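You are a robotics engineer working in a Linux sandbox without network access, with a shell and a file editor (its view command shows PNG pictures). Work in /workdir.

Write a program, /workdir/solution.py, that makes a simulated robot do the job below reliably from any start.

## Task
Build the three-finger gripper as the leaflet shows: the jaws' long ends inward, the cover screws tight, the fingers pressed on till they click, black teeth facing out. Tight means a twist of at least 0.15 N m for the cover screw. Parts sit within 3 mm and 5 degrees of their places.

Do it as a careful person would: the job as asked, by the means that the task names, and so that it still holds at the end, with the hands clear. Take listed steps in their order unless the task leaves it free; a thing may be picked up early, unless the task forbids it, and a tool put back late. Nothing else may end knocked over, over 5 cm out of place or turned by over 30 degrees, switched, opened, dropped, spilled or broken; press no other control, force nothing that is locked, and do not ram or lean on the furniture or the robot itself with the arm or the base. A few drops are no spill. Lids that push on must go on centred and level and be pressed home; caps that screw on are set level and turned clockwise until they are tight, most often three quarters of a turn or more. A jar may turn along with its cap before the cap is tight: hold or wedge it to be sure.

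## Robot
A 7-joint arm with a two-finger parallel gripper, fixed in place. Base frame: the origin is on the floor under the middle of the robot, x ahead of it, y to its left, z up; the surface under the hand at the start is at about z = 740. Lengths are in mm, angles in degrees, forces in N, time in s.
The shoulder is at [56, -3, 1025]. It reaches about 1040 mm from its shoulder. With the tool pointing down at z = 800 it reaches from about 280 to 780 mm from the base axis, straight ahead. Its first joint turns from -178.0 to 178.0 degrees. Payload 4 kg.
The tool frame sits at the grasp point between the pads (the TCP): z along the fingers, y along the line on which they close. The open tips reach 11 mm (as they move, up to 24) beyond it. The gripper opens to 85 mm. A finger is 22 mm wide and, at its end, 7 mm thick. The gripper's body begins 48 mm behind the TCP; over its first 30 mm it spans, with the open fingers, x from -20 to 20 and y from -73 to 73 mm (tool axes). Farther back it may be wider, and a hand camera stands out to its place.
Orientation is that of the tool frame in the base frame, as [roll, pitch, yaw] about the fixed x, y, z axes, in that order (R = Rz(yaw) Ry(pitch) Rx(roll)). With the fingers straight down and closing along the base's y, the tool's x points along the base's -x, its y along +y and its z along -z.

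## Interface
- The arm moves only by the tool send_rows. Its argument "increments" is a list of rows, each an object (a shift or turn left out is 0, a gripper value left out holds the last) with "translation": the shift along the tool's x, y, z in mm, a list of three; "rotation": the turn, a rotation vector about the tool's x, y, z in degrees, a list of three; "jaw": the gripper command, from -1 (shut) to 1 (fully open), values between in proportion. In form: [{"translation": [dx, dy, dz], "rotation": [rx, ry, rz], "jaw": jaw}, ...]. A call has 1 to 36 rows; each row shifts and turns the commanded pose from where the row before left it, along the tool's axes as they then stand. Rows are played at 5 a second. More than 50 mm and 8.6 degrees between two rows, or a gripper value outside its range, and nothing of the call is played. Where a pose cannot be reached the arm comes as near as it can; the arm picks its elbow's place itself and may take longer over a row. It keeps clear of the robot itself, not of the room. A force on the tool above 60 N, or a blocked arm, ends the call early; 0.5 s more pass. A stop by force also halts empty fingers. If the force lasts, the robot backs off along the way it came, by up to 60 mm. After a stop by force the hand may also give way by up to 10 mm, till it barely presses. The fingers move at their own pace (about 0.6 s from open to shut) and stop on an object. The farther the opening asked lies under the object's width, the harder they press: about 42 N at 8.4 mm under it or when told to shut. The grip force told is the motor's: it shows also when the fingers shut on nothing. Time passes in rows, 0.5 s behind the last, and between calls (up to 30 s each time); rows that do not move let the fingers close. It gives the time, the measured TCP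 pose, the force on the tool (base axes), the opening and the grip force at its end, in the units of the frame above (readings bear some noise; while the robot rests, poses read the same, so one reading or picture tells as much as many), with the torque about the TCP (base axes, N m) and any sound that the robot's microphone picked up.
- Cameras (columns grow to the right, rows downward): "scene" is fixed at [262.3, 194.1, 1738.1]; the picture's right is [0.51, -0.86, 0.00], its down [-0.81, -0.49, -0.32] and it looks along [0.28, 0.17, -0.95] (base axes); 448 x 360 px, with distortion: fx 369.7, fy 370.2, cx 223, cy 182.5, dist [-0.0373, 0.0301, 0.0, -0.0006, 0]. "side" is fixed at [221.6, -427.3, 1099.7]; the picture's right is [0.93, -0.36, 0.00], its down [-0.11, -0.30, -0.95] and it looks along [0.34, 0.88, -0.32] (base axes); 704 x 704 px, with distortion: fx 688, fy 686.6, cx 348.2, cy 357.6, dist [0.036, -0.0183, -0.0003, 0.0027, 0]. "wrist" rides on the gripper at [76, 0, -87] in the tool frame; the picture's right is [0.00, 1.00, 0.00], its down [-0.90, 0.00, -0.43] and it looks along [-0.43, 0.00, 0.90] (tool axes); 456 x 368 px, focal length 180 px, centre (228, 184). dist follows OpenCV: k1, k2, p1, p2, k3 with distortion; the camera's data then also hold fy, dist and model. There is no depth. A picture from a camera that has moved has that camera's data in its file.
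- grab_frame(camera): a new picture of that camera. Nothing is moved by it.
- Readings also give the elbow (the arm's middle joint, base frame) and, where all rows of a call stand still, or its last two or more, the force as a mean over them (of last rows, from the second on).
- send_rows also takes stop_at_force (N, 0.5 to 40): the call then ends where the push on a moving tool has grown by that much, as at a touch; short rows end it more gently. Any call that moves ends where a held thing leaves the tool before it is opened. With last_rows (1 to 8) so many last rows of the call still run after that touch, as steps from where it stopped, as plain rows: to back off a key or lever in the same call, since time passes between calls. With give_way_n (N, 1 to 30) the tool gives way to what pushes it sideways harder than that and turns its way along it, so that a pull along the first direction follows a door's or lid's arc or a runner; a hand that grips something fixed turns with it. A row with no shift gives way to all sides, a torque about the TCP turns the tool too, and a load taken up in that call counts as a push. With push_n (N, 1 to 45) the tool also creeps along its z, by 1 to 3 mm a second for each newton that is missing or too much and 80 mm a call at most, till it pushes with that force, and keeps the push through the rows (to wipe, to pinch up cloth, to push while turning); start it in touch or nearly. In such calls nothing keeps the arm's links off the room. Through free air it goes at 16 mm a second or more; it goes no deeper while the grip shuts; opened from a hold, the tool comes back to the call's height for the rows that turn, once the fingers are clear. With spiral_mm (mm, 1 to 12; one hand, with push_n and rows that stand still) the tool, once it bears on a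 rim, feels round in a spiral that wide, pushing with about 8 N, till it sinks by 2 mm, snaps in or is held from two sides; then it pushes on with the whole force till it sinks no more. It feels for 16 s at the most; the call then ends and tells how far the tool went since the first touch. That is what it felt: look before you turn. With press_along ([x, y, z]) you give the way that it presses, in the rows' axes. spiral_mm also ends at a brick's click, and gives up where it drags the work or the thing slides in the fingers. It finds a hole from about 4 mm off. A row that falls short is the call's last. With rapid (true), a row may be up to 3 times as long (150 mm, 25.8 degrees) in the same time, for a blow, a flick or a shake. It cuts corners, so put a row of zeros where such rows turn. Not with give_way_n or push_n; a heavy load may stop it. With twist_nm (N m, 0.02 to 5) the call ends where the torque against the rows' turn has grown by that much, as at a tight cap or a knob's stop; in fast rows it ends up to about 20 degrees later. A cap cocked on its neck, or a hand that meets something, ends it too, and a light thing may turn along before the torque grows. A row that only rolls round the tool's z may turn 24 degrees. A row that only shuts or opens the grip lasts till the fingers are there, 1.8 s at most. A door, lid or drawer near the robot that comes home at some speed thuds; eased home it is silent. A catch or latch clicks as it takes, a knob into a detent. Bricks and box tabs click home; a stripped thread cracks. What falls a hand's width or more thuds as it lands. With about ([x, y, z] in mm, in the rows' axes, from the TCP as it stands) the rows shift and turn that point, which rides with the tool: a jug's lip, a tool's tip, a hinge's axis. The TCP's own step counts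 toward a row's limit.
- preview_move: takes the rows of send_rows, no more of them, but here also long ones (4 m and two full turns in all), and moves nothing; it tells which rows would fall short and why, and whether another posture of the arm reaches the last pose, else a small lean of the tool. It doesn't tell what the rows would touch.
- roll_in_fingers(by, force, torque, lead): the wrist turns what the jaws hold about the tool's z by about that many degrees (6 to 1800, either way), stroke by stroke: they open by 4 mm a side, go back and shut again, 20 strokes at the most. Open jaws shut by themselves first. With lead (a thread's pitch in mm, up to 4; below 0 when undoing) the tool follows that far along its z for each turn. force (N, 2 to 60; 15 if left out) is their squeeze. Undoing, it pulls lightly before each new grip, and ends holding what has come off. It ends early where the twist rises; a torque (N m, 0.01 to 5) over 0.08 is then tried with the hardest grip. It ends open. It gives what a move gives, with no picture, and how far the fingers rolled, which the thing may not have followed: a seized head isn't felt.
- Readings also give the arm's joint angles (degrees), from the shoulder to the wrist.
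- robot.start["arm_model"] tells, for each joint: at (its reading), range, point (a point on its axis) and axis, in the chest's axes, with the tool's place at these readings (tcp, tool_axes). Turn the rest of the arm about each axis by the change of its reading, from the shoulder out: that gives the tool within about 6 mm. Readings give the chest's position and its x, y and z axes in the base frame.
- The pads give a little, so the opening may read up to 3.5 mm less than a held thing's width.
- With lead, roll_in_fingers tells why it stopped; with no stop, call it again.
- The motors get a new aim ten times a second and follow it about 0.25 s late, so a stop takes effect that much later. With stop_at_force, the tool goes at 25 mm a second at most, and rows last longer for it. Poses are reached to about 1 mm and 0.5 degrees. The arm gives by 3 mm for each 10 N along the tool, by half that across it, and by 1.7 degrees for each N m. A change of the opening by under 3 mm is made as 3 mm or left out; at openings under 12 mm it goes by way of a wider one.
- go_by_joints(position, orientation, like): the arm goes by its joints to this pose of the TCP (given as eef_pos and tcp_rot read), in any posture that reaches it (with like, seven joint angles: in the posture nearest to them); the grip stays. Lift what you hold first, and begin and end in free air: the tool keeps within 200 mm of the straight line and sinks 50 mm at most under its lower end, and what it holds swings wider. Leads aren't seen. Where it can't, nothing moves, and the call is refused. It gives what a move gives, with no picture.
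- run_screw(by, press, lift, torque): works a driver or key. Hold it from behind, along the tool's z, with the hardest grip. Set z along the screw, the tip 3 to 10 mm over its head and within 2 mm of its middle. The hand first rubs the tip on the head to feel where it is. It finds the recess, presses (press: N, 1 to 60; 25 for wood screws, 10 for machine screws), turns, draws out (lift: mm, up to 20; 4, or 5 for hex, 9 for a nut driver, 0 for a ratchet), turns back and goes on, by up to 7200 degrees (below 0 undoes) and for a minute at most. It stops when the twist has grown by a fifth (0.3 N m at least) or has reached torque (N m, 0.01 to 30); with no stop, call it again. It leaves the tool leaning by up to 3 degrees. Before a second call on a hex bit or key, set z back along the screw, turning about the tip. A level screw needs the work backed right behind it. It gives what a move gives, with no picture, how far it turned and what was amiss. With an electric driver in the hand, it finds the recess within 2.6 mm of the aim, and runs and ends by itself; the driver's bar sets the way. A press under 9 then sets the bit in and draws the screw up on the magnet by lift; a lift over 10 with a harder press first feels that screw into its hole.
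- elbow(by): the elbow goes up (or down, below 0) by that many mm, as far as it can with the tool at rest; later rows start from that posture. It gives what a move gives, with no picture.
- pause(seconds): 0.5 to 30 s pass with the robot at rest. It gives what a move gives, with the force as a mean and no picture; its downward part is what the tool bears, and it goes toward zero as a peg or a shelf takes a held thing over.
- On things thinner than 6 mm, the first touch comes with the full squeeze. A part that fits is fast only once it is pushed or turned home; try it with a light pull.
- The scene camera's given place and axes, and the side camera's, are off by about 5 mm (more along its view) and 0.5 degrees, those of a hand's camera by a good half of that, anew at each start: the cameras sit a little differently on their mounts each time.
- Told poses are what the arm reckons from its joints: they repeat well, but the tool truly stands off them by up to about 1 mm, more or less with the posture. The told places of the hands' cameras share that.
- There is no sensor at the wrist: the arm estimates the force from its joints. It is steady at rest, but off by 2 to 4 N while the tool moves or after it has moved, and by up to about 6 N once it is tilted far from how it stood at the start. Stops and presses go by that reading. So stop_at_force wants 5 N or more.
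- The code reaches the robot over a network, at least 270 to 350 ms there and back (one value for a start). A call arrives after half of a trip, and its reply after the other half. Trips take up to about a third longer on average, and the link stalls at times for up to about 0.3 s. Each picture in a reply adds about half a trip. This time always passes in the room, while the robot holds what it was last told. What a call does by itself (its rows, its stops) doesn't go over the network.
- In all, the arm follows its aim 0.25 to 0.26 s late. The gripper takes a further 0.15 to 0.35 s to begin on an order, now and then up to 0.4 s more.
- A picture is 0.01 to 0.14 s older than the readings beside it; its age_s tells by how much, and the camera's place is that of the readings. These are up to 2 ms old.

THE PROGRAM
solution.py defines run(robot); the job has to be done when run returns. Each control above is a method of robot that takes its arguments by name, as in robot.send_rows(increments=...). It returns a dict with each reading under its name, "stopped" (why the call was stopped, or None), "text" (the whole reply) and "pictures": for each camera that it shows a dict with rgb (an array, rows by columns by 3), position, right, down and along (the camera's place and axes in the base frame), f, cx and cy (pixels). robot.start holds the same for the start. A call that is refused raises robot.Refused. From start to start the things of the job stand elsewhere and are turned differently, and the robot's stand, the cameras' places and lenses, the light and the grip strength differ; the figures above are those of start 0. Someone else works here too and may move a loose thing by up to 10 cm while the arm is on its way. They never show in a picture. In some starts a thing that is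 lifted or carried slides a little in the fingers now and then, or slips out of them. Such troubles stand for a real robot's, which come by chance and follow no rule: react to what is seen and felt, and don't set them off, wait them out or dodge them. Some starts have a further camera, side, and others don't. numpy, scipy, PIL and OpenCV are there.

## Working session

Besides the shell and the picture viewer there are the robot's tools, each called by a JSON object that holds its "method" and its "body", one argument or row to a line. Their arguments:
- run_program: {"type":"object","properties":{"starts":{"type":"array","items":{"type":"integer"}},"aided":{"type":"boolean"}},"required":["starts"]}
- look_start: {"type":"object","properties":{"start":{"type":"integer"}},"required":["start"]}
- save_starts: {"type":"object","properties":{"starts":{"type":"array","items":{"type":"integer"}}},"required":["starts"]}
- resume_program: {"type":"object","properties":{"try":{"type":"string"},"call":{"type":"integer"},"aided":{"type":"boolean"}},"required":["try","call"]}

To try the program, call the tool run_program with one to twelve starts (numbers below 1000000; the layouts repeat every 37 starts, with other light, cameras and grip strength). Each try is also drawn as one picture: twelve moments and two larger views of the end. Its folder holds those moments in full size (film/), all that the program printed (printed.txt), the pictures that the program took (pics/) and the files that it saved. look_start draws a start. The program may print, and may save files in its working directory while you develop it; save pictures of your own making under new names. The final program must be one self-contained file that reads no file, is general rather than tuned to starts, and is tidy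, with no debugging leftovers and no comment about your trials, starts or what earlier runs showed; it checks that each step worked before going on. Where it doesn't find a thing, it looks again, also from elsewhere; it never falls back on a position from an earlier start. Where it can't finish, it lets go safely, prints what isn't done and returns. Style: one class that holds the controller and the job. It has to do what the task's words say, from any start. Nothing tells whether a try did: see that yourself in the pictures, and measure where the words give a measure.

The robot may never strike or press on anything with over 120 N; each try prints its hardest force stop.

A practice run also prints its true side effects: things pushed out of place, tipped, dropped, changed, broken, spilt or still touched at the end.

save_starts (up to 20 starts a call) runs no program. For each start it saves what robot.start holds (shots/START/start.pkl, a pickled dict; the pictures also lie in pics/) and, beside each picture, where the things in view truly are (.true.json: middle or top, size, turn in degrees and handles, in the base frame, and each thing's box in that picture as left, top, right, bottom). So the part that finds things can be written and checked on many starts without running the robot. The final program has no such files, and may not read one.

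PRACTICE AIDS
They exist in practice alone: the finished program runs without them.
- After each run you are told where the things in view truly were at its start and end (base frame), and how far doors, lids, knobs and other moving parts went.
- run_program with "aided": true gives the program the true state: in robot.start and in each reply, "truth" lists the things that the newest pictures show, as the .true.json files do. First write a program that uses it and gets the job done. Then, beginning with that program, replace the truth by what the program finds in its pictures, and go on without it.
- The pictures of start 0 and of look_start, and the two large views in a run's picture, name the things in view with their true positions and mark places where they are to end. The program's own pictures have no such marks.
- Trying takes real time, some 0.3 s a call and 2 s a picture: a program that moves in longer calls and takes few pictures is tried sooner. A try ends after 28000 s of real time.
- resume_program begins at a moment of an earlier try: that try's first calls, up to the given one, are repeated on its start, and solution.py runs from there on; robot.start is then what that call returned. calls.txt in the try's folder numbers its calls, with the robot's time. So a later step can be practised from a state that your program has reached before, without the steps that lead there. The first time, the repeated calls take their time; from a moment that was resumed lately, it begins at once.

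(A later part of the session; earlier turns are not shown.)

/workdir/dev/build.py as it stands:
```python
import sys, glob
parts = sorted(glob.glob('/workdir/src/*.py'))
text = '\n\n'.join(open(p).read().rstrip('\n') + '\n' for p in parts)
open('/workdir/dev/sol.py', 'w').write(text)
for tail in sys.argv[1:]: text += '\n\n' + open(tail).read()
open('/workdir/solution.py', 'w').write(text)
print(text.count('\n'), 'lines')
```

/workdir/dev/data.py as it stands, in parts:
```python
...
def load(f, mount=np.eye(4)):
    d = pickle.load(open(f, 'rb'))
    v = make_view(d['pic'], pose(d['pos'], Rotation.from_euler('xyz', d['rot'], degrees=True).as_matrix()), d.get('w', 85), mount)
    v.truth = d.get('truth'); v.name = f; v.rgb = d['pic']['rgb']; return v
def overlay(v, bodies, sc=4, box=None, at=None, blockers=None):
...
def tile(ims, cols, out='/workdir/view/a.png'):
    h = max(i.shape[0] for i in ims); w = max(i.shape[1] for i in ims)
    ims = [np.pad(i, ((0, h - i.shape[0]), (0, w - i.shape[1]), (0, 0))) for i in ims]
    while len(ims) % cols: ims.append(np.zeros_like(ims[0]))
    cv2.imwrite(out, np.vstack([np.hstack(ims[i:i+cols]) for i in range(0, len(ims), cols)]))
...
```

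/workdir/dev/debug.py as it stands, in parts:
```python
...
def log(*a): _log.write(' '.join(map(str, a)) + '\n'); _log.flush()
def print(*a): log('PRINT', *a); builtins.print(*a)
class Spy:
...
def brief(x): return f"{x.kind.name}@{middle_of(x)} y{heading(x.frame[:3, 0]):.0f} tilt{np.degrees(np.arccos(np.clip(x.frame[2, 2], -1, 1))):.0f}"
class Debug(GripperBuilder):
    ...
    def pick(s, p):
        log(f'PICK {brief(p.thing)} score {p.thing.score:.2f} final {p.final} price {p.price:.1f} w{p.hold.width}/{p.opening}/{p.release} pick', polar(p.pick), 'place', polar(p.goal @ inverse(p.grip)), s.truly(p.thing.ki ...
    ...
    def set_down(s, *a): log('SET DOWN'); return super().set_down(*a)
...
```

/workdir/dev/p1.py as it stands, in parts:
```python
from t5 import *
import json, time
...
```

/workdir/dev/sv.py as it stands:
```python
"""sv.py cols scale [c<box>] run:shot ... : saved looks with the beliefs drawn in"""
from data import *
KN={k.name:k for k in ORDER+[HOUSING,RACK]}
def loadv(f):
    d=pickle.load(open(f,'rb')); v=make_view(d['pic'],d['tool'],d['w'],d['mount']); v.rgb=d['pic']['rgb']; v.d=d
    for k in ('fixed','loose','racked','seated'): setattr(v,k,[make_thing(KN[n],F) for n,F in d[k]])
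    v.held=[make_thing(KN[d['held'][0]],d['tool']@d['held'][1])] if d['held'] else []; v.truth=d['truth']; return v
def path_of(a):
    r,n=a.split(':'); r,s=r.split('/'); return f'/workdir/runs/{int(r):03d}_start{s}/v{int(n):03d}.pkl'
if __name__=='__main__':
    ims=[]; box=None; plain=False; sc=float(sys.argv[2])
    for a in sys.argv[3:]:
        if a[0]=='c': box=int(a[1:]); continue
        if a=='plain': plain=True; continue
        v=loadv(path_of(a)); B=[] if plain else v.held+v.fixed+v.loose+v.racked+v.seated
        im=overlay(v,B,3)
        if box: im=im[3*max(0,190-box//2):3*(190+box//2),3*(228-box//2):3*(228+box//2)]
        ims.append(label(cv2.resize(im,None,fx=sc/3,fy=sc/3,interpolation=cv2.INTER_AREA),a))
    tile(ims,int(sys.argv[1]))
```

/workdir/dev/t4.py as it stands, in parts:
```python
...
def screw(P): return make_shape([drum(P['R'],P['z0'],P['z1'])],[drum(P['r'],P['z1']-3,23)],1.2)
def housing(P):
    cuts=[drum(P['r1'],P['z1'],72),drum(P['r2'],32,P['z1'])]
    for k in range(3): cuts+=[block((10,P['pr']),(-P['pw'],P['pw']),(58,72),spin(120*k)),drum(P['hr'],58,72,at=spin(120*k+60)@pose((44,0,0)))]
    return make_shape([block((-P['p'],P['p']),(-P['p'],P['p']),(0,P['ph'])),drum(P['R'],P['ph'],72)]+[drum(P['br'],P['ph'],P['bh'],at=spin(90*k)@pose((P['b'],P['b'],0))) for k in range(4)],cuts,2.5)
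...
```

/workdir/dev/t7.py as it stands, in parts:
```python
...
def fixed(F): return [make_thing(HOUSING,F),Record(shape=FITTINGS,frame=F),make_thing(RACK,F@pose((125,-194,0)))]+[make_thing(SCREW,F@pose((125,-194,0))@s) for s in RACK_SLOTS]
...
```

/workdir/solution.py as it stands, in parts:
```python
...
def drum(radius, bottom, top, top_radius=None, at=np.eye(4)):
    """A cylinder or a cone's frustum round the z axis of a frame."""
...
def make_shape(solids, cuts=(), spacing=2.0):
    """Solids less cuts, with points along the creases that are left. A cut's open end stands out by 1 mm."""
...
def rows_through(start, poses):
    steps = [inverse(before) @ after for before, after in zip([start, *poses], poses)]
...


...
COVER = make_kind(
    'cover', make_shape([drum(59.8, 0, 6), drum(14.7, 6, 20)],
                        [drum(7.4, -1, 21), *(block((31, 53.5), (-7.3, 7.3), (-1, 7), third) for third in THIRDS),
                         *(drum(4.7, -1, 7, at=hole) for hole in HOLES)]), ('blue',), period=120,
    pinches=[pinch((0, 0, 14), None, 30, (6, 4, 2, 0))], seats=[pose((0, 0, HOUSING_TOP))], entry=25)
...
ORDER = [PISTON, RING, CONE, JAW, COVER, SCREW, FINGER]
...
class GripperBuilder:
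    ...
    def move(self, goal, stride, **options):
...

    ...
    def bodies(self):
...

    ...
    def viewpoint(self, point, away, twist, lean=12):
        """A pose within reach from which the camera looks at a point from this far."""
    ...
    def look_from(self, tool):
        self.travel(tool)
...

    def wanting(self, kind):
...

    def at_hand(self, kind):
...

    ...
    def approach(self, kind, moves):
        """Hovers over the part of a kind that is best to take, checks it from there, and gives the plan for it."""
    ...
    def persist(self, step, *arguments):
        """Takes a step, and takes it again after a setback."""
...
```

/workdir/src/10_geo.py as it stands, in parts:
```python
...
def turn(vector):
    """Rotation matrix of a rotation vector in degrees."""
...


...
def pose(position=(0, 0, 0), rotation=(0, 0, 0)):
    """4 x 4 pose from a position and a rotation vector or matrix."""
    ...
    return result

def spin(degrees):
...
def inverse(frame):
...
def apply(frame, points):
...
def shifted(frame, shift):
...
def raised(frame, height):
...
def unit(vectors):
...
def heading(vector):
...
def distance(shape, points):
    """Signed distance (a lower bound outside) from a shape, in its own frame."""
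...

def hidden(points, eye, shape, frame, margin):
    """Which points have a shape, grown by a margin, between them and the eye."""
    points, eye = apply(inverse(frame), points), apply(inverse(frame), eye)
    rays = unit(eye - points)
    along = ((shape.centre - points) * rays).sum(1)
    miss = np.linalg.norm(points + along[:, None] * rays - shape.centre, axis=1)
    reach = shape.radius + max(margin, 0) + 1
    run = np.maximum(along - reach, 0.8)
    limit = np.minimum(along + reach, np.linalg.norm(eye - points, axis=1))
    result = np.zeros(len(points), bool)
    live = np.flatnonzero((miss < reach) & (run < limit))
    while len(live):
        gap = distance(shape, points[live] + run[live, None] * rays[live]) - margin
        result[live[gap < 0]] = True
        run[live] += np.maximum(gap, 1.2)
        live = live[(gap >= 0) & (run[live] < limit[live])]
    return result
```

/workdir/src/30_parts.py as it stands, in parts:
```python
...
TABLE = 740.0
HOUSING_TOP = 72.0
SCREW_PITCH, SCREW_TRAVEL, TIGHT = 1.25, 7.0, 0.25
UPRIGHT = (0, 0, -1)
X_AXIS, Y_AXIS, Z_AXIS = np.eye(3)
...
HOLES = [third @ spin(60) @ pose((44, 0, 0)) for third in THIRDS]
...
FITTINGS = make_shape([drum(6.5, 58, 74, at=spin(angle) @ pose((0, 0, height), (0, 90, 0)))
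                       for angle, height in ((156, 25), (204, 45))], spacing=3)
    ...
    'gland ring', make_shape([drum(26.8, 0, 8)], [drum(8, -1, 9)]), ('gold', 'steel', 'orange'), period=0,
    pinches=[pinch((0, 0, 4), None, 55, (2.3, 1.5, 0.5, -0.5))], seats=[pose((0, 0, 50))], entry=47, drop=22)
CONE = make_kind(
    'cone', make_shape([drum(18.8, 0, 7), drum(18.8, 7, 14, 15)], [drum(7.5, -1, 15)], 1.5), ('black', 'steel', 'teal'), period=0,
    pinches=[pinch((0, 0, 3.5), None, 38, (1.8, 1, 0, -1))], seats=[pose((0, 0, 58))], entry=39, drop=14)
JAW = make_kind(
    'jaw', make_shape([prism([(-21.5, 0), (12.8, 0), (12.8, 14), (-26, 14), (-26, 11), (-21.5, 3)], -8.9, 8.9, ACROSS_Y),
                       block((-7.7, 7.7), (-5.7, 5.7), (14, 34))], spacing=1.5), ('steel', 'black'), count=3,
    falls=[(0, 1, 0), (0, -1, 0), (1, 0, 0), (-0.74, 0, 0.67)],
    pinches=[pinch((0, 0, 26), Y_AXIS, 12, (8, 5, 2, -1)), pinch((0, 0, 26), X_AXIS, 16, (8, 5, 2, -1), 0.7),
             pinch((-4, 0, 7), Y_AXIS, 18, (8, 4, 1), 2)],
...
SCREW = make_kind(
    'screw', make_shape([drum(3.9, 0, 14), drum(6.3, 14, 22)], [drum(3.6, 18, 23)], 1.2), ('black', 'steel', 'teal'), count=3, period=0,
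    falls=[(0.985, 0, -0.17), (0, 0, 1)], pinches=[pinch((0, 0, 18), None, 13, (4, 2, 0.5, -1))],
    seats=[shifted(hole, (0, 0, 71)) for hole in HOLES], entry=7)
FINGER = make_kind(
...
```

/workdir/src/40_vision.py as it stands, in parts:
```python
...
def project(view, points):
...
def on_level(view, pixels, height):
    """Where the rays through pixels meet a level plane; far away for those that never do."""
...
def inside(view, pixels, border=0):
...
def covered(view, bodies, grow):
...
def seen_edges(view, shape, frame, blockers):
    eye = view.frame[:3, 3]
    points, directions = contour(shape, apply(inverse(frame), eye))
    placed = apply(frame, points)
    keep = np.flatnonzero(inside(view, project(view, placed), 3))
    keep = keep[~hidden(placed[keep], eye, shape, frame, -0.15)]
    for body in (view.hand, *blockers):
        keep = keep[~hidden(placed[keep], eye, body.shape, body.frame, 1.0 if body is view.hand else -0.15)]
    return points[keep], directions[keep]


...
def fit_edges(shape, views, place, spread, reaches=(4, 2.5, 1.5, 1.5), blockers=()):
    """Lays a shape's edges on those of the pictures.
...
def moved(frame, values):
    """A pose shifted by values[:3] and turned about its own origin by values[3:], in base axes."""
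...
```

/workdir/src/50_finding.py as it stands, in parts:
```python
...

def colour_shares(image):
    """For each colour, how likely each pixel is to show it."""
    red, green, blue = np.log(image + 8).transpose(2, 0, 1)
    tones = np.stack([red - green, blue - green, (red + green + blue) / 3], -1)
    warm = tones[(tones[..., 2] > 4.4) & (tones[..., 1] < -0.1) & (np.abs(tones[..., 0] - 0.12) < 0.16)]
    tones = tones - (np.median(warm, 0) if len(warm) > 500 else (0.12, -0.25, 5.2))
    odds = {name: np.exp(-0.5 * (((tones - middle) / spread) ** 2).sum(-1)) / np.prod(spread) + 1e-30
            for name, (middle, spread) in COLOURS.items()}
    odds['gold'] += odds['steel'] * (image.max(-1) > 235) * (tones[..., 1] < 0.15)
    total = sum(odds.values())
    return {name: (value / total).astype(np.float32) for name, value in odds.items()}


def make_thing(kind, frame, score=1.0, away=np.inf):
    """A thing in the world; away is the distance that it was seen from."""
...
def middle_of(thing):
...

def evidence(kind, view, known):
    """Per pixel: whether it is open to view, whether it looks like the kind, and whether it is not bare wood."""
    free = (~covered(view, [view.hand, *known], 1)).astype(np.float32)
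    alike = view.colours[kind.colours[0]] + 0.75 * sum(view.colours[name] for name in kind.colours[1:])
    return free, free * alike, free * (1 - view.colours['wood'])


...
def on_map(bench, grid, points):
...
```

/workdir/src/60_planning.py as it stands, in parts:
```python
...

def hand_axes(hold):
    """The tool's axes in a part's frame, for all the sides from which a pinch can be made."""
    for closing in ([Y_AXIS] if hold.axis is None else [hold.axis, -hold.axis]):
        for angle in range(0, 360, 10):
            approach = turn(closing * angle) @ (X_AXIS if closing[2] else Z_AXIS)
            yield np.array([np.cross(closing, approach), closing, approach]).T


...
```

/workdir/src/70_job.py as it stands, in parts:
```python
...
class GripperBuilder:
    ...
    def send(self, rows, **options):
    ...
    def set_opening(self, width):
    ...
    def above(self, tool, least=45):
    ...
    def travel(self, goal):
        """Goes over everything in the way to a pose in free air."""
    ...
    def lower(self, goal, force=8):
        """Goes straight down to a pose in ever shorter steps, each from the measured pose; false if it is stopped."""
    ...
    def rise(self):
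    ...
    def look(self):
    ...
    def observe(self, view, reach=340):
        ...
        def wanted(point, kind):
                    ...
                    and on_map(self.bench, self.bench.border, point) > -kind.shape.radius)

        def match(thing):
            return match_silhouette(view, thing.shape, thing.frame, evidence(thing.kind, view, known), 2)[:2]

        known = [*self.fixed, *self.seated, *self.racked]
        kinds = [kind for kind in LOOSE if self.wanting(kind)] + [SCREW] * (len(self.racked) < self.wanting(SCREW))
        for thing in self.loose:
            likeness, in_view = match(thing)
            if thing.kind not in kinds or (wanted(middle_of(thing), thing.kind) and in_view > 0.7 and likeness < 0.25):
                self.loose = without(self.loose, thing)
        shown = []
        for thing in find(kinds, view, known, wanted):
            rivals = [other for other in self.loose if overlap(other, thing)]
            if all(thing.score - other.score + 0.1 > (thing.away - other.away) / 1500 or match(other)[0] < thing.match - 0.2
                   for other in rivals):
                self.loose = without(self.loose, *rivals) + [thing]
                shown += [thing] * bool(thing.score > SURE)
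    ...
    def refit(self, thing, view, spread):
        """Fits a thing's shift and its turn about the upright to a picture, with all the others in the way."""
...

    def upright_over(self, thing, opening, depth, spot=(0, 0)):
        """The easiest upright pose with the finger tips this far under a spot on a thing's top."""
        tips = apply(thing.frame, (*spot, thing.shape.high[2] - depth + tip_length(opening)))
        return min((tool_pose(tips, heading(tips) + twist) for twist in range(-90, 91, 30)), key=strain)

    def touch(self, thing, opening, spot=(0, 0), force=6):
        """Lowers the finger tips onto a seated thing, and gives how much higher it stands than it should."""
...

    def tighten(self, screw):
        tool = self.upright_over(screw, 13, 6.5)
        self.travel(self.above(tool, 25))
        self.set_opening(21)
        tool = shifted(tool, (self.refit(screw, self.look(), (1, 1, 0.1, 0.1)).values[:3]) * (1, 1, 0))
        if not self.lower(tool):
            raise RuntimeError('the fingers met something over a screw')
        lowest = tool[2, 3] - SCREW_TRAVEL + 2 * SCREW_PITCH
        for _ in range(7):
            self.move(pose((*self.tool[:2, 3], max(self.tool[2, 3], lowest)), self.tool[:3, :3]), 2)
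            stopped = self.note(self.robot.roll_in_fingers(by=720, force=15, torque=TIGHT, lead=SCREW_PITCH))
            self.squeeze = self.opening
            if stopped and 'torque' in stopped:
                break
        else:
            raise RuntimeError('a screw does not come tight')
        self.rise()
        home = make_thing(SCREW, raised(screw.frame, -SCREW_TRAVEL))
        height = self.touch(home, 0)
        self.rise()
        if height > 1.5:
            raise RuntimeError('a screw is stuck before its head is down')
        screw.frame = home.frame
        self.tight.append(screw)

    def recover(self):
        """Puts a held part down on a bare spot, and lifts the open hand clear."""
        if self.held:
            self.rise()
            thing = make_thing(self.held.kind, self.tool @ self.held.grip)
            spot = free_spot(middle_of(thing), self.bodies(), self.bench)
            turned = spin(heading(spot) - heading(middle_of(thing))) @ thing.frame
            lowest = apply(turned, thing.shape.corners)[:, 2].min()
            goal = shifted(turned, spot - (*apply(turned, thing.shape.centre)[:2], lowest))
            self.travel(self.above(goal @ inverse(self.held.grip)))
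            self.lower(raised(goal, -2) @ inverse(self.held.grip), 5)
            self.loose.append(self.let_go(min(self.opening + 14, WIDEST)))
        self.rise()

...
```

```bash
cd /workdir && python3 - <<'EOF'
import re
def sub(path, old, new, count=1):
    s=open(path).read(); assert s.count(old)>=1, (path, old); open(path,'w').write(s.replace(old,new,count))
# first_hit
s=open('src/10_geo.py').read(); i=s.index('def hidden(')
s=s[:i]+'''def first_hit(starts, ends, shape, frame, margin):
    """How far along each straight way a shape, grown by a margin, is met; infinite where it is not."""
    starts, ends = np.broadcast_arrays(apply(inverse(frame), starts), apply(inverse(frame), ends))
    rays = unit(ends - starts)
    along = ((shape.centre - starts) * rays).sum(1)
    miss = np.linalg.norm(starts + along[:, None] * rays - shape.centre, axis=1)
    reach = shape.radius + max(margin, 0) + 1
    run = np.maximum(along - reach, 0.8)
    limit = np.minimum(along + reach, np.linalg.norm(ends - starts, axis=1))
    result = np.full(len(starts), np.inf)
    live = np.flatnonzero((miss < reach) & (run < limit))
    while len(live):
        gap = distance(shape, starts[live] + run[live, None] * rays[live]) - margin
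        result[live[gap < 0]] = run[live[gap < 0]]
        run[live] += np.maximum(gap, 1.2)
        live = live[(gap >= 0) & (run[live] < limit[live])]
    return result
'''
open('src/10_geo.py','w').write(s)
sub('src/40_vision.py','''    keep = keep[~hidden(placed[keep], eye, shape, frame, -0.15)]
    for body in (view.hand, *blockers):
        keep = keep[~hidden(placed[keep], eye, body.shape, body.frame, 1.0 if body is view.hand else -0.15)]
''','''    for body in (Record(shape=shape, frame=frame), view.hand, *blockers):
        keep = keep[np.isinf(first_hit(placed[keep], eye, body.shape, body.frame, 1.0 if body is view.hand else -0.15))]
''')
sub('src/30_parts.py','(2.3, 1.5, 0.5, -0.5)','(2.6, 1.8, 1.1)')
sub('src/30_parts.py','(1.8, 1, 0, -1)','(2.1, 1.3, 0.5)')
sub('src/30_parts.py','SCREW_PITCH, SCREW_TRAVEL, TIGHT = 1.25, 7.0, 0.25','SCREW_TRAVEL = 7.0')
sub('src/60_planning.py','''def hand_axes(hold):
    """The tool's axes in a part's frame, for all the sides from which a pinch can be made."""
    for closing in ([Y_AXIS] if hold.axis is None else [hold.axis, -hold.axis]):
''','''def hand_axes(kind, hold):
    """The tool's axes in a part's frame, for all the sides from which a pinch can be made."""
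    all_round = [apply(spin(angle), Y_AXIS) for angle in range(0, kind.period or 1, 15)]
    for closing in (all_round if hold.axis is None else [hold.axis, -hold.axis]):
''')
sub('src/60_planning.py','hand_axes(hold):\n            pivot','hand_axes(kind, hold):\n            pivot')
s=open('src/70_job.py').read(); i=s.index('    def tighten('); j=s.index('    def recover(')
s=s[:i]+'''    def stroke(self):
        """Turns a screw clockwise in the hardest grip; true if its corners prised the pads apart as it turns no more."""
        self.set_opening(0)
        widths, stopped = [self.opening], None
        while len(widths) < 6 and not stopped:
            stopped = self.send([{'rotation': [0, 0, 24]}] * 2)
            widths.append(self.opening)
        self.set_opening(21)
        if stopped or min(widths) < 9 or self.send([{'rotation': [0, 0, -24]}] * 10):
            raise RuntimeError('the fingers lost the head of a screw')
        return (widths - np.minimum.accumulate(widths)).max() > 0.6

    def tighten(self, screw):
        """Turns a screw in until the grip has twice slipped round its head, which takes well over the twist asked for."""
        home = make_thing(SCREW, self.housing.frame @ raised(screw.seat, -SCREW_TRAVEL))
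        tool = self.upright_over(home, 13, 6.2, twists=(120,))
        self.set_opening(21)
        self.travel(self.above(tool, 32))
        tool = shifted(tool, self.refit(screw, self.look(), (1, 1, 3, 0.1)).values[:3] * (1, 1, 0))
        if not self.lower(tool) and self.tool[2, 3] > tool[2, 3] + 1.5:
            raise RuntimeError('the fingers met something beside a screw')
        slips = 0
        for _ in range(14):
            slips += slips < 2 and self.stroke()
        self.rise()
        height = self.touch(home, 0)
        self.rise()
        screw.frame = raised(home.frame, np.clip(height, 0, SCREW_TRAVEL))
        if slips < 2 or height > 1.5:
            raise RuntimeError('a screw does not come down tight')
        self.tight.append(screw)

'''+s[j:]
s=s.replace("home = make_thing(SCREW, self.housing.frame @ raised(screw.seat, -SCREW_TRAVEL))","home = make_thing(SCREW, shifted(screw.frame, (0, 0, TABLE + SCREW_HOME - screw.frame[2, 3])))")
s=s.replace('''    def upright_over(self, thing, opening, depth, spot=(0, 0)):''','''    def upright_over(self, thing, opening, depth, spot=(0, 0), twists=range(-90, 91, 30)):''').replace("for twist in range(-90, 91, 30)), key=strain)","for twist in twists), key=strain)")
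open('src/70_job.py','w').write(s)
sub('src/30_parts.py','SCREW_TRAVEL = 7.0','SCREW_HOME, SCREW_TRAVEL = 64.0, 7.0')
sub('src/30_parts.py','seats=[shifted(hole, (0, 0, 71)) for hole in HOLES]','seats=[raised(hole, SCREW_HOME + SCREW_TRAVEL) for hole in HOLES]')
sub('src/50_finding.py','''def colour_shares(image):
    """For each colour, how likely each pixel is to show it."""
    red, green, blue = np.log(image + 8).transpose(2, 0, 1)
    tones = np.stack([red - green, blue - green, (red + green + blue) / 3], -1)
''','''def tones_of(image):
    red, green, blue = np.log(image + 8).transpose(2, 0, 1)
    return np.stack([red - green, blue - green, (red + green + blue) / 3], -1)


def colour_shares(image):
    """For each colour, how likely each pixel is to show it."""
    tones = tones_of(image)
''')
EOF
cat > src/55_strays.py <<'EOF'
# ---------------------------------------------------------------- finding a part that fell on or against something

CELL = 3.0


def expected_faces(view, known):
    """Per pixel: how far off the known world is, and a number for the face of it that should show there."""
    eye = view.frame[:3, 3]
    ends = on_level(view, np.indices(view.size)[::-1].reshape(2, -1).T, TABLE)
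    depth, faces = np.linalg.norm(ends - eye, axis=1), np.zeros(len(ends), int)
    for number, body in enumerate(known, 1):
        run = first_hit(eye, ends, body.shape, body.frame, 0)
        met = np.flatnonzero(run < depth)
        points = eye + run[met, None] * unit(ends[met] - eye)
        level = distance(body.shape, apply(inverse(body.frame), points + 3 * Z_AXIS)) > 1
        depth[met], faces[met] = run[met], 100 * number + 2 * ((points[:, 2] - TABLE + 2) // 8) + level
    return depth.reshape(view.size), faces.reshape(view.size)


def unexpected(kind, view, known):
    """Per pixel: how far the view is free, and whether it looks like the kind and unlike the rest of its face."""
    depth, faces = expected_faces(view, known)
    depth[covered(view, [view.hand], 2)] = 0
    tones, strange = tones_of(view.image), np.zeros(view.size, np.float32)
    for face in np.unique(faces[depth > 0]):
        mask = (faces == face) & (depth > 0)
        strange[mask] = 1 - np.exp(-0.5 * (((tones[mask] - np.median(tones[mask], 0)) / (0.1, 0.12, 0.3)) ** 2).sum(1))
    return depth, strange * likeness(kind, view) * (1 - view.colours['wood'])


def occupancy(points, views, maps):
    """How strongly the views that see each point say that the part is there."""
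    total, count = 0, 0.7
    for view, (depth, sign) in zip(views, maps):
        pixels = project(view, points)
        column, row = np.clip(pixels.round().astype(int), 0, np.array(view.size[::-1]) - 1).T
        seen = inside(view, pixels) & (np.linalg.norm(points - view.frame[:3, 3], axis=1) < depth[row, column])
        total, count = total + seen * sign[row, column], count + seen
    return total / count


def orientations(kind):
    """A part's ways of lying level, and a spread of all other ways."""
    rests = [(spin(angle) @ rest)[:3, :3] for rest in kind.rests for angle in range(0, 360, 15)]
    spread = [turn((0, 0, side)) @ turn((0, tilt, 0)) @ turn((0, 0, angle - side))
              for tilt in range(15, 180, 15) for side in np.linspace(0, 360, int(24 * np.sin(np.radians(tilt))), False)
              for angle in range(0, kind.period or 1, 20)]
    return np.array(rests + spread)


def likeliest_poses(kind, field, start, count):
    """Poses round a cell of a field, in cells, that put the most of a part where the field is strong."""
    shape = kind.shape
    filling = np.random.default_rng(0).uniform(shape.low, shape.high, (3000, 3))
    filling = filling[distance(shape, filling) < 0][:80] - shape.centre
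    shifts = start + np.unique(((np.indices((7, 7, 7)).reshape(3, -1).T - 3) * shape.radius / 7 / CELL).round(), axis=0)
    options = []
    for rotation in orientations(kind):
        cells = shifts[:, None] + (filling @ rotation.T / CELL).round()
        scores = field.take(np.ravel_multi_index(cells.astype(int).T, field.shape, 'clip')).mean(0)
        options.append((scores.max(), rotation, shifts[scores.argmax()]))
    chosen = []
    for _, rotation, cell in sorted(options, key=lambda option: -option[0]):
        axes = slice(0 if kind.period else 2, 3)
        if len(chosen) < count and all(np.abs(rotation - other)[:, axes].max() > 0.4 for other, _ in chosen):
            chosen.append((rotation, cell))
    return chosen


def find_stray(kind, views, known, bench, near):
    """The likeliest pose of a part round a place, whatever it rests on and however it leans; None without a trace."""
    maps = [unexpected(kind, view, known) for view in views]
    corner = np.array([near[0] - 150, near[1] - 150, TABLE - CELL])
    points = corner + CELL * np.indices((101, 101, 48)).reshape(3, -1).T
    field = occupancy(points, views, maps) * (on_map(bench, bench.border, points) > 0)
    field = field.reshape(101, 101, 48)
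    smooth = ndimage.gaussian_filter(field, 0.3 * kind.shape.radius / CELL, mode='constant')
    start = np.array(np.unravel_index(smooth.argmax(), field.shape))
    found = []
    for rotation, cell in likeliest_poses(kind, field, start, 16):
        middle = pose(corner + CELL * cell, rotation)

        def place(values, _):
            return moved(middle, values) @ pose(-kind.shape.centre)

        fit = fit_edges(kind.shape, views, place, (4, 4, 4, 12, 12, 12), (6, 4, 3, 2, 1.5, 1.5), known)
        thing = make_thing(kind, place(fit.values, 0), fit.support)
        thing.length = fit.length
        found.append(thing)
    return found, field, maps
EOF
python3 - <<'EOF'
def sub(path, old, new, count=1):
    s=open(path).read(); assert s.count(old)>=1, (path, old); open(path,'w').write(s.replace(old,new,count))
sub('/workdir/src/50_finding.py','''def evidence(kind, view, known):''','''def likeness(kind, view):
    return view.colours[kind.colours[0]] + 0.75 * sum(view.colours[name] for name in kind.colours[1:])


def evidence(kind, view, known):''')
sub('/workdir/src/50_finding.py','''    alike = view.colours[kind.colours[0]] + 0.75 * sum(view.colours[name] for name in kind.colours[1:])
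    return free, free * alike,''','''    return free, free * likeness(kind, view),''')
sub('/workdir/src/70_job.py','''            likeness, in_view = match(thing)
            if thing.kind not in kinds or (wanted(middle_of(thing), thing.kind) and in_view > 0.7 and likeness < 0.25):''','''            alike, in_view = match(thing)
            if thing.kind not in kinds or (wanted(middle_of(thing), thing.kind) and in_view > 0.7 and alike < 0.25):''')
EOF
python3 dev/build.py; cd dev; cat > s1.py <<'EOF'
from sv import *
import time
def case(run, nums, kind, near=None, verbose=True):
    V=[loadv(f'/workdir/runs/{run}/v{n:03d}.pkl') for n in nums]; v=V[-1]
    bench=Record(**pickle.load(open(f'/workdir/runs/{run}/bench.dat','rb')))
    known=v.fixed+[Record(shape=FITTINGS,frame=v.fixed[0].frame)]+v.seated+v.racked+[t for t in v.loose if t.kind is not kind]
    near=v.fixed[0].frame[:3,3] if near is None else near
    t=time.time(); found,field,maps=find_stray(kind,V,known,bench,near); print('time',time.time()-t)
    print([(t['centre'],t['yaw'],t['tilt']) for w in V[:1] for t in w.truth if t['name'].split()[-1]==kind.name.split()[-1]])
    for x in found[:16]: print(middle_of(x),'y%.0f tilt%.0f'%(heading(x.frame[:3,0]),np.degrees(np.arccos(x.frame[2,2]))),'sup %.2f len %.0f'%(x.score,x.length))
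    b=max(found,key=lambda x:x.score); ims=[]
    for w in V: ims.append(overlay(w,[b],3,110,blockers=known))
    for w,(d,s) in zip(V,maps):
        w.rgb=np.dstack([(s*255).astype(np.uint8)]*3); ims.append(overlay(w,[],3,110,at=middle_of(b)))
    return ims
if __name__=='__main__':
    ims=case('017_start0',[3,45,40,41,42][1:],JAW)+case('017_start10',[20,21,22,25],CONE)
    tile(ims,4)
EOF
python3 s1.py
```

```text
1454 lines
time 7.2363440990448
[([558.0, 269.0, 815.0], -120.0, 0), ([519.0, 230.0, 767.0], -12.0, 0), ([558.0, 331.0, 815.0], 120.0, 0)]
[521.84 231.41 760.52] y-155 tilt105 sup 0.42 len 467
[519.31 226.01 761.73] y157 tilt155 sup 0.38 len 398
[516.66 226.57 762.  ] y92 tilt95 sup 0.46 len 451
[521.26 226.74 765.03] y143 tilt31 sup 0.35 len 573
[516.76 231.39 765.18] y145 tilt126 sup 0.35 len 456
[516.34 228.2  765.25] y-90 tilt94 sup 0.56 len 439
[519.36 228.72 761.49] y-112 tilt96 sup 0.38 len 390
[520.38 227.17 758.92] y-172 tilt37 sup 0.35 len 428
[515.29 228.87 758.52] y38 tilt104 sup 0.39 len 384
[517.72 226.79 765.74] y148 tilt25 sup 0.26 len 496
[513.86 225.88 761.61] y-135 tilt100 sup 0.32 len 419
[513.47 231.68 766.7 ] y-10 tilt42 sup 0.32 len 610
[518.23 229.39 768.86] y-23 tilt12 sup 0.44 len 586
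[516.41 228.13 765.35] y-91 tilt94 sup 0.55 len 416
[518.25 228.79 763.6 ] y161 tilt28 sup 0.36 len 514
[518.34 233.47 762.26] y-122 tilt95 sup 0.38 len 491
time 5.420019626617432
[([608.0, 289.0, 754.0], -120.0, 164)]
[607.11 291.17 759.49] y39 tilt116 sup 0.25 len 760
[607.73 294.67 758.98] y1 tilt84 sup 0.25 len 896
[608.6  287.99 761.64] y17 tilt91 sup 0.22 len 880
[610.94 288.51 758.61] y74 tilt94 sup 0.14 len 834
[606.78 290.22 758.33] y97 tilt113 sup 0.16 len 797
[607.87 288.95 763.36] y4 tilt91 sup 0.22 len 895
[606.41 293.79 761.84] y4 tilt57 sup 0.29 len 1116
[609.36 291.19 761.2 ] y37 tilt78 sup 0.14 len 834
[609.01 290.57 758.29] y-109 tilt104 sup 0.13 len 823
[608.17 286.7  763.  ] y3 tilt40 sup 0.31 len 1057
[607.78 289.92 760.27] y0 tilt58 sup 0.25 len 905
[607.93 288.46 756.54] y3 tilt149 sup 0.44 len 890
[608.33 290.69 758.26] y-27 tilt93 sup 0.18 len 847
[607.81 291.19 759.23] y3 tilt121 sup 0.28 len 772
[608.35 288.36 754.53] y67 tilt161 sup 0.52 len 940
[610.96 288.45 761.84] y3 tilt44 sup 0.23 len 1035
```

View /workdir/view/a.png

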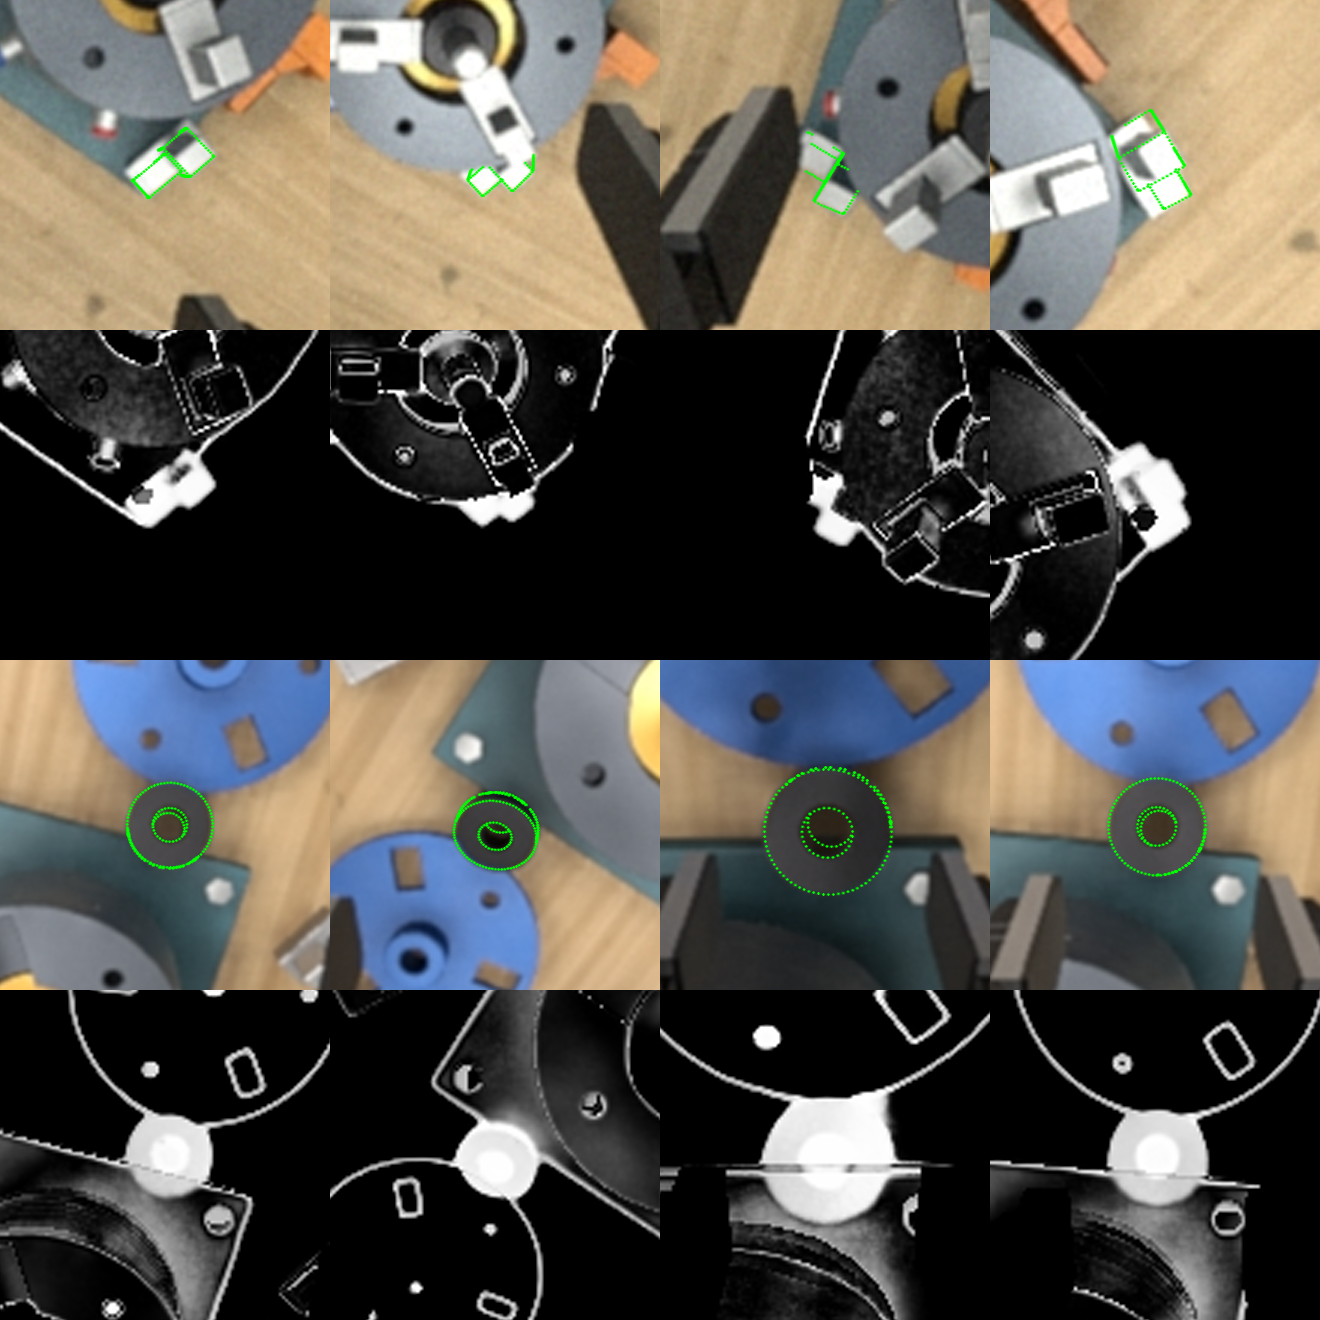

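```bash
cd /workdir
cat > dev/drops.py <<'EOF'
SKIP = True
class Dropper(Debug):
    def build(s):
        rng = np.random.default_rng(int(np.asarray(s.robot.start['pictures']['wrist']['rgb'], float).sum()) % 100000)
        s.persist(s.survey); stage = rng.choice([0, 1, 2, 3, 3, 4, 5, 5, 6]); log('STAGE', stage)
        for kind in ORDER[:stage]:
            while s.wanting(kind): s.persist(s.install, kind)
        cases = []
        for kind in ORDER[stage:]:
            for n in range(kind.count):
                try:
                    if not s.at_hand(kind): break
                    for moves in range(3):
                        plan = s.approach(kind, moves); s.pick(plan)
                        if plan.final: break
                        s.set_down(plan.goal, plan.release)
                    else: continue
                    middle = s.housing.frame[:3, 3]; way = unit(apply(spin(rng.uniform(-60, 60)), (s.tool[:3, 3] - middle) * (1, 1, 0)))
                    d = rng.uniform(25, 105) + 25 * (kind is COVER); goal = s.above(plan.goal @ inverse(s.held.grip), kind.entry - kind.drop + 12)
                    goal[:2, 3] = (middle + way * (d + 25))[:2]; goal = s.above(goal, 0); s.travel(goal)
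                    s.held = None; s.squeeze = plan.release + 10
                    rows = rows_through(s.tool, [shifted(s.tool, -way * 20 * k) for k in (1, 2, 3)]); rows[0]['jaw'] = min(1, 2 * s.squeeze / 85 - 1)
                    s.send(rows + [{}] * 3); s.move(raised(s.tool, 40), 20); s.set_opening(85)
                    first = s.shots + 1
                    wide = [s.look_from(s.viewpoint(middle + (0, 0, 30), *w)) for w in ((270, -135, 0), (270, -45, 0), (270, 45, 0), (270, 135, 0))]
                    word = kind.name.split()[-1]; T = {}
                    for cam in ('scene', 'wrist'):
                        for t in s.robot.r.grab_frame(camera=cam)['truth']: T[t['name'], tuple(t['centre'])] = t
                    T = [t for t in T.values() if t['name'].split()[-1] == word and all(np.linalg.norm(middle_of(x) - t['centre']) > 12 for x in s.bodies() if getattr(x, 'kind', 0) is kind)]
                    log('DROPPED', kind.name, round(d), [(t['centre'], t['yaw'], t['tilt']) for t in T])
                    if not T: continue
                    t = min(T, key=lambda t: np.linalg.norm(t['centre'] - middle)); point = np.array(t['centre'])
                    s.fixed.append(Record(shape=make_shape([drum(10, -5, 5)]), frame=pose(point + (0, 0, kind.shape.radius - 5))))
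                    close = [s.look_from(s.viewpoint(point, *w)) for w in ((200, 135, 0), (200, 45, 0), (190, 0, 25), (200, -45, 0), (200, -135, 0))]
                    s.fixed.pop()
                    found, _, _ = find_stray(kind, close, s.bodies(), s.bench, point); best = max(found, key=lambda x: x.score)
                    log('FOUND', brief(best), round(best.score, 2))
                    if np.linalg.norm(middle_of(best) - point) > 15: best.frame = pose(point - kind.shape.centre)
                    s.fixed.append(best); cases.append(dict(kind=kind.name, first=first, truth=t, frame=best.frame)); pickle.dump(cases, open('cases.dat', 'wb'))
                except RuntimeError as e:
                    log('SETBACK', e)
                    try: s.recover()
                    except RuntimeError: pass
    def search(s, kind):
        if getattr(s, 'searched', 0) > 3: raise RuntimeError('no more searching')
        s.searched = getattr(s, 'searched', 0) + 1; return super().search(kind)
def run(robot):
    g = Dropper(Spy(robot))
    try: g.run()
    except Exception: log(traceback.format_exc()); builtins.print(traceback.format_exc()[-500:])
EOF
python3 dev/build.py dev/debug.py dev/drops.py && python3 -c "import ast;ast.parse(open('/workdir/solution.py').read())" && cd dev && sed -i 's/^from t5 import \*/from t5 import */' p1.py && OMP_NUM_THREADS=1 timeout 500 python3 p1.py "[15,35,0,3]" | cut -c1-400
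```

```text
1575 lines
15: 23s worst 3.3 jaw[7.7 w12/20/24 r775 t71 l-0>t-22 l-0] cove>[10.1 w30/42/42 r867 t5 l30>t61 l30] fing>[18.4 w28/40/40 r640 t-22 l7>t-92 l7]
35: 25s worst 3.9 cove>[10.2 w30/42/42 r878 t-7 l30>t61 l30] fing>[25.3 w28/36/40 r802 t-17 l3>t-87 l3]
0: 40s worst 6.0 cone>[9.2 w38/50/50 r833 t5 l20>t42 l20] cove>[7.9 w30/42/42 r837 t-0 l20>t-18 l20] fing>[17.6 w28/40/40 r734 t-73 l3>t88 l3] fing>[19.9 w56/68/68 r807 t-8 l20>t1 l20] fing>[21.2 w56/68/68 r619 t-111 l-20>t1 l-20]
3: 21s worst 2.8 jaw>[6.6 w16/28/28 r641 t-18 l-0>t-2 l-0] cove>[7.8 w30/42/42 r820 t-11 l20>t-33 l20] fing>[17.8 w28/40/40 r730 t10 l7>t-92 l7] fing>[19.9 w56/68/68 r559 t-75 l-10>t1 l-10]
```

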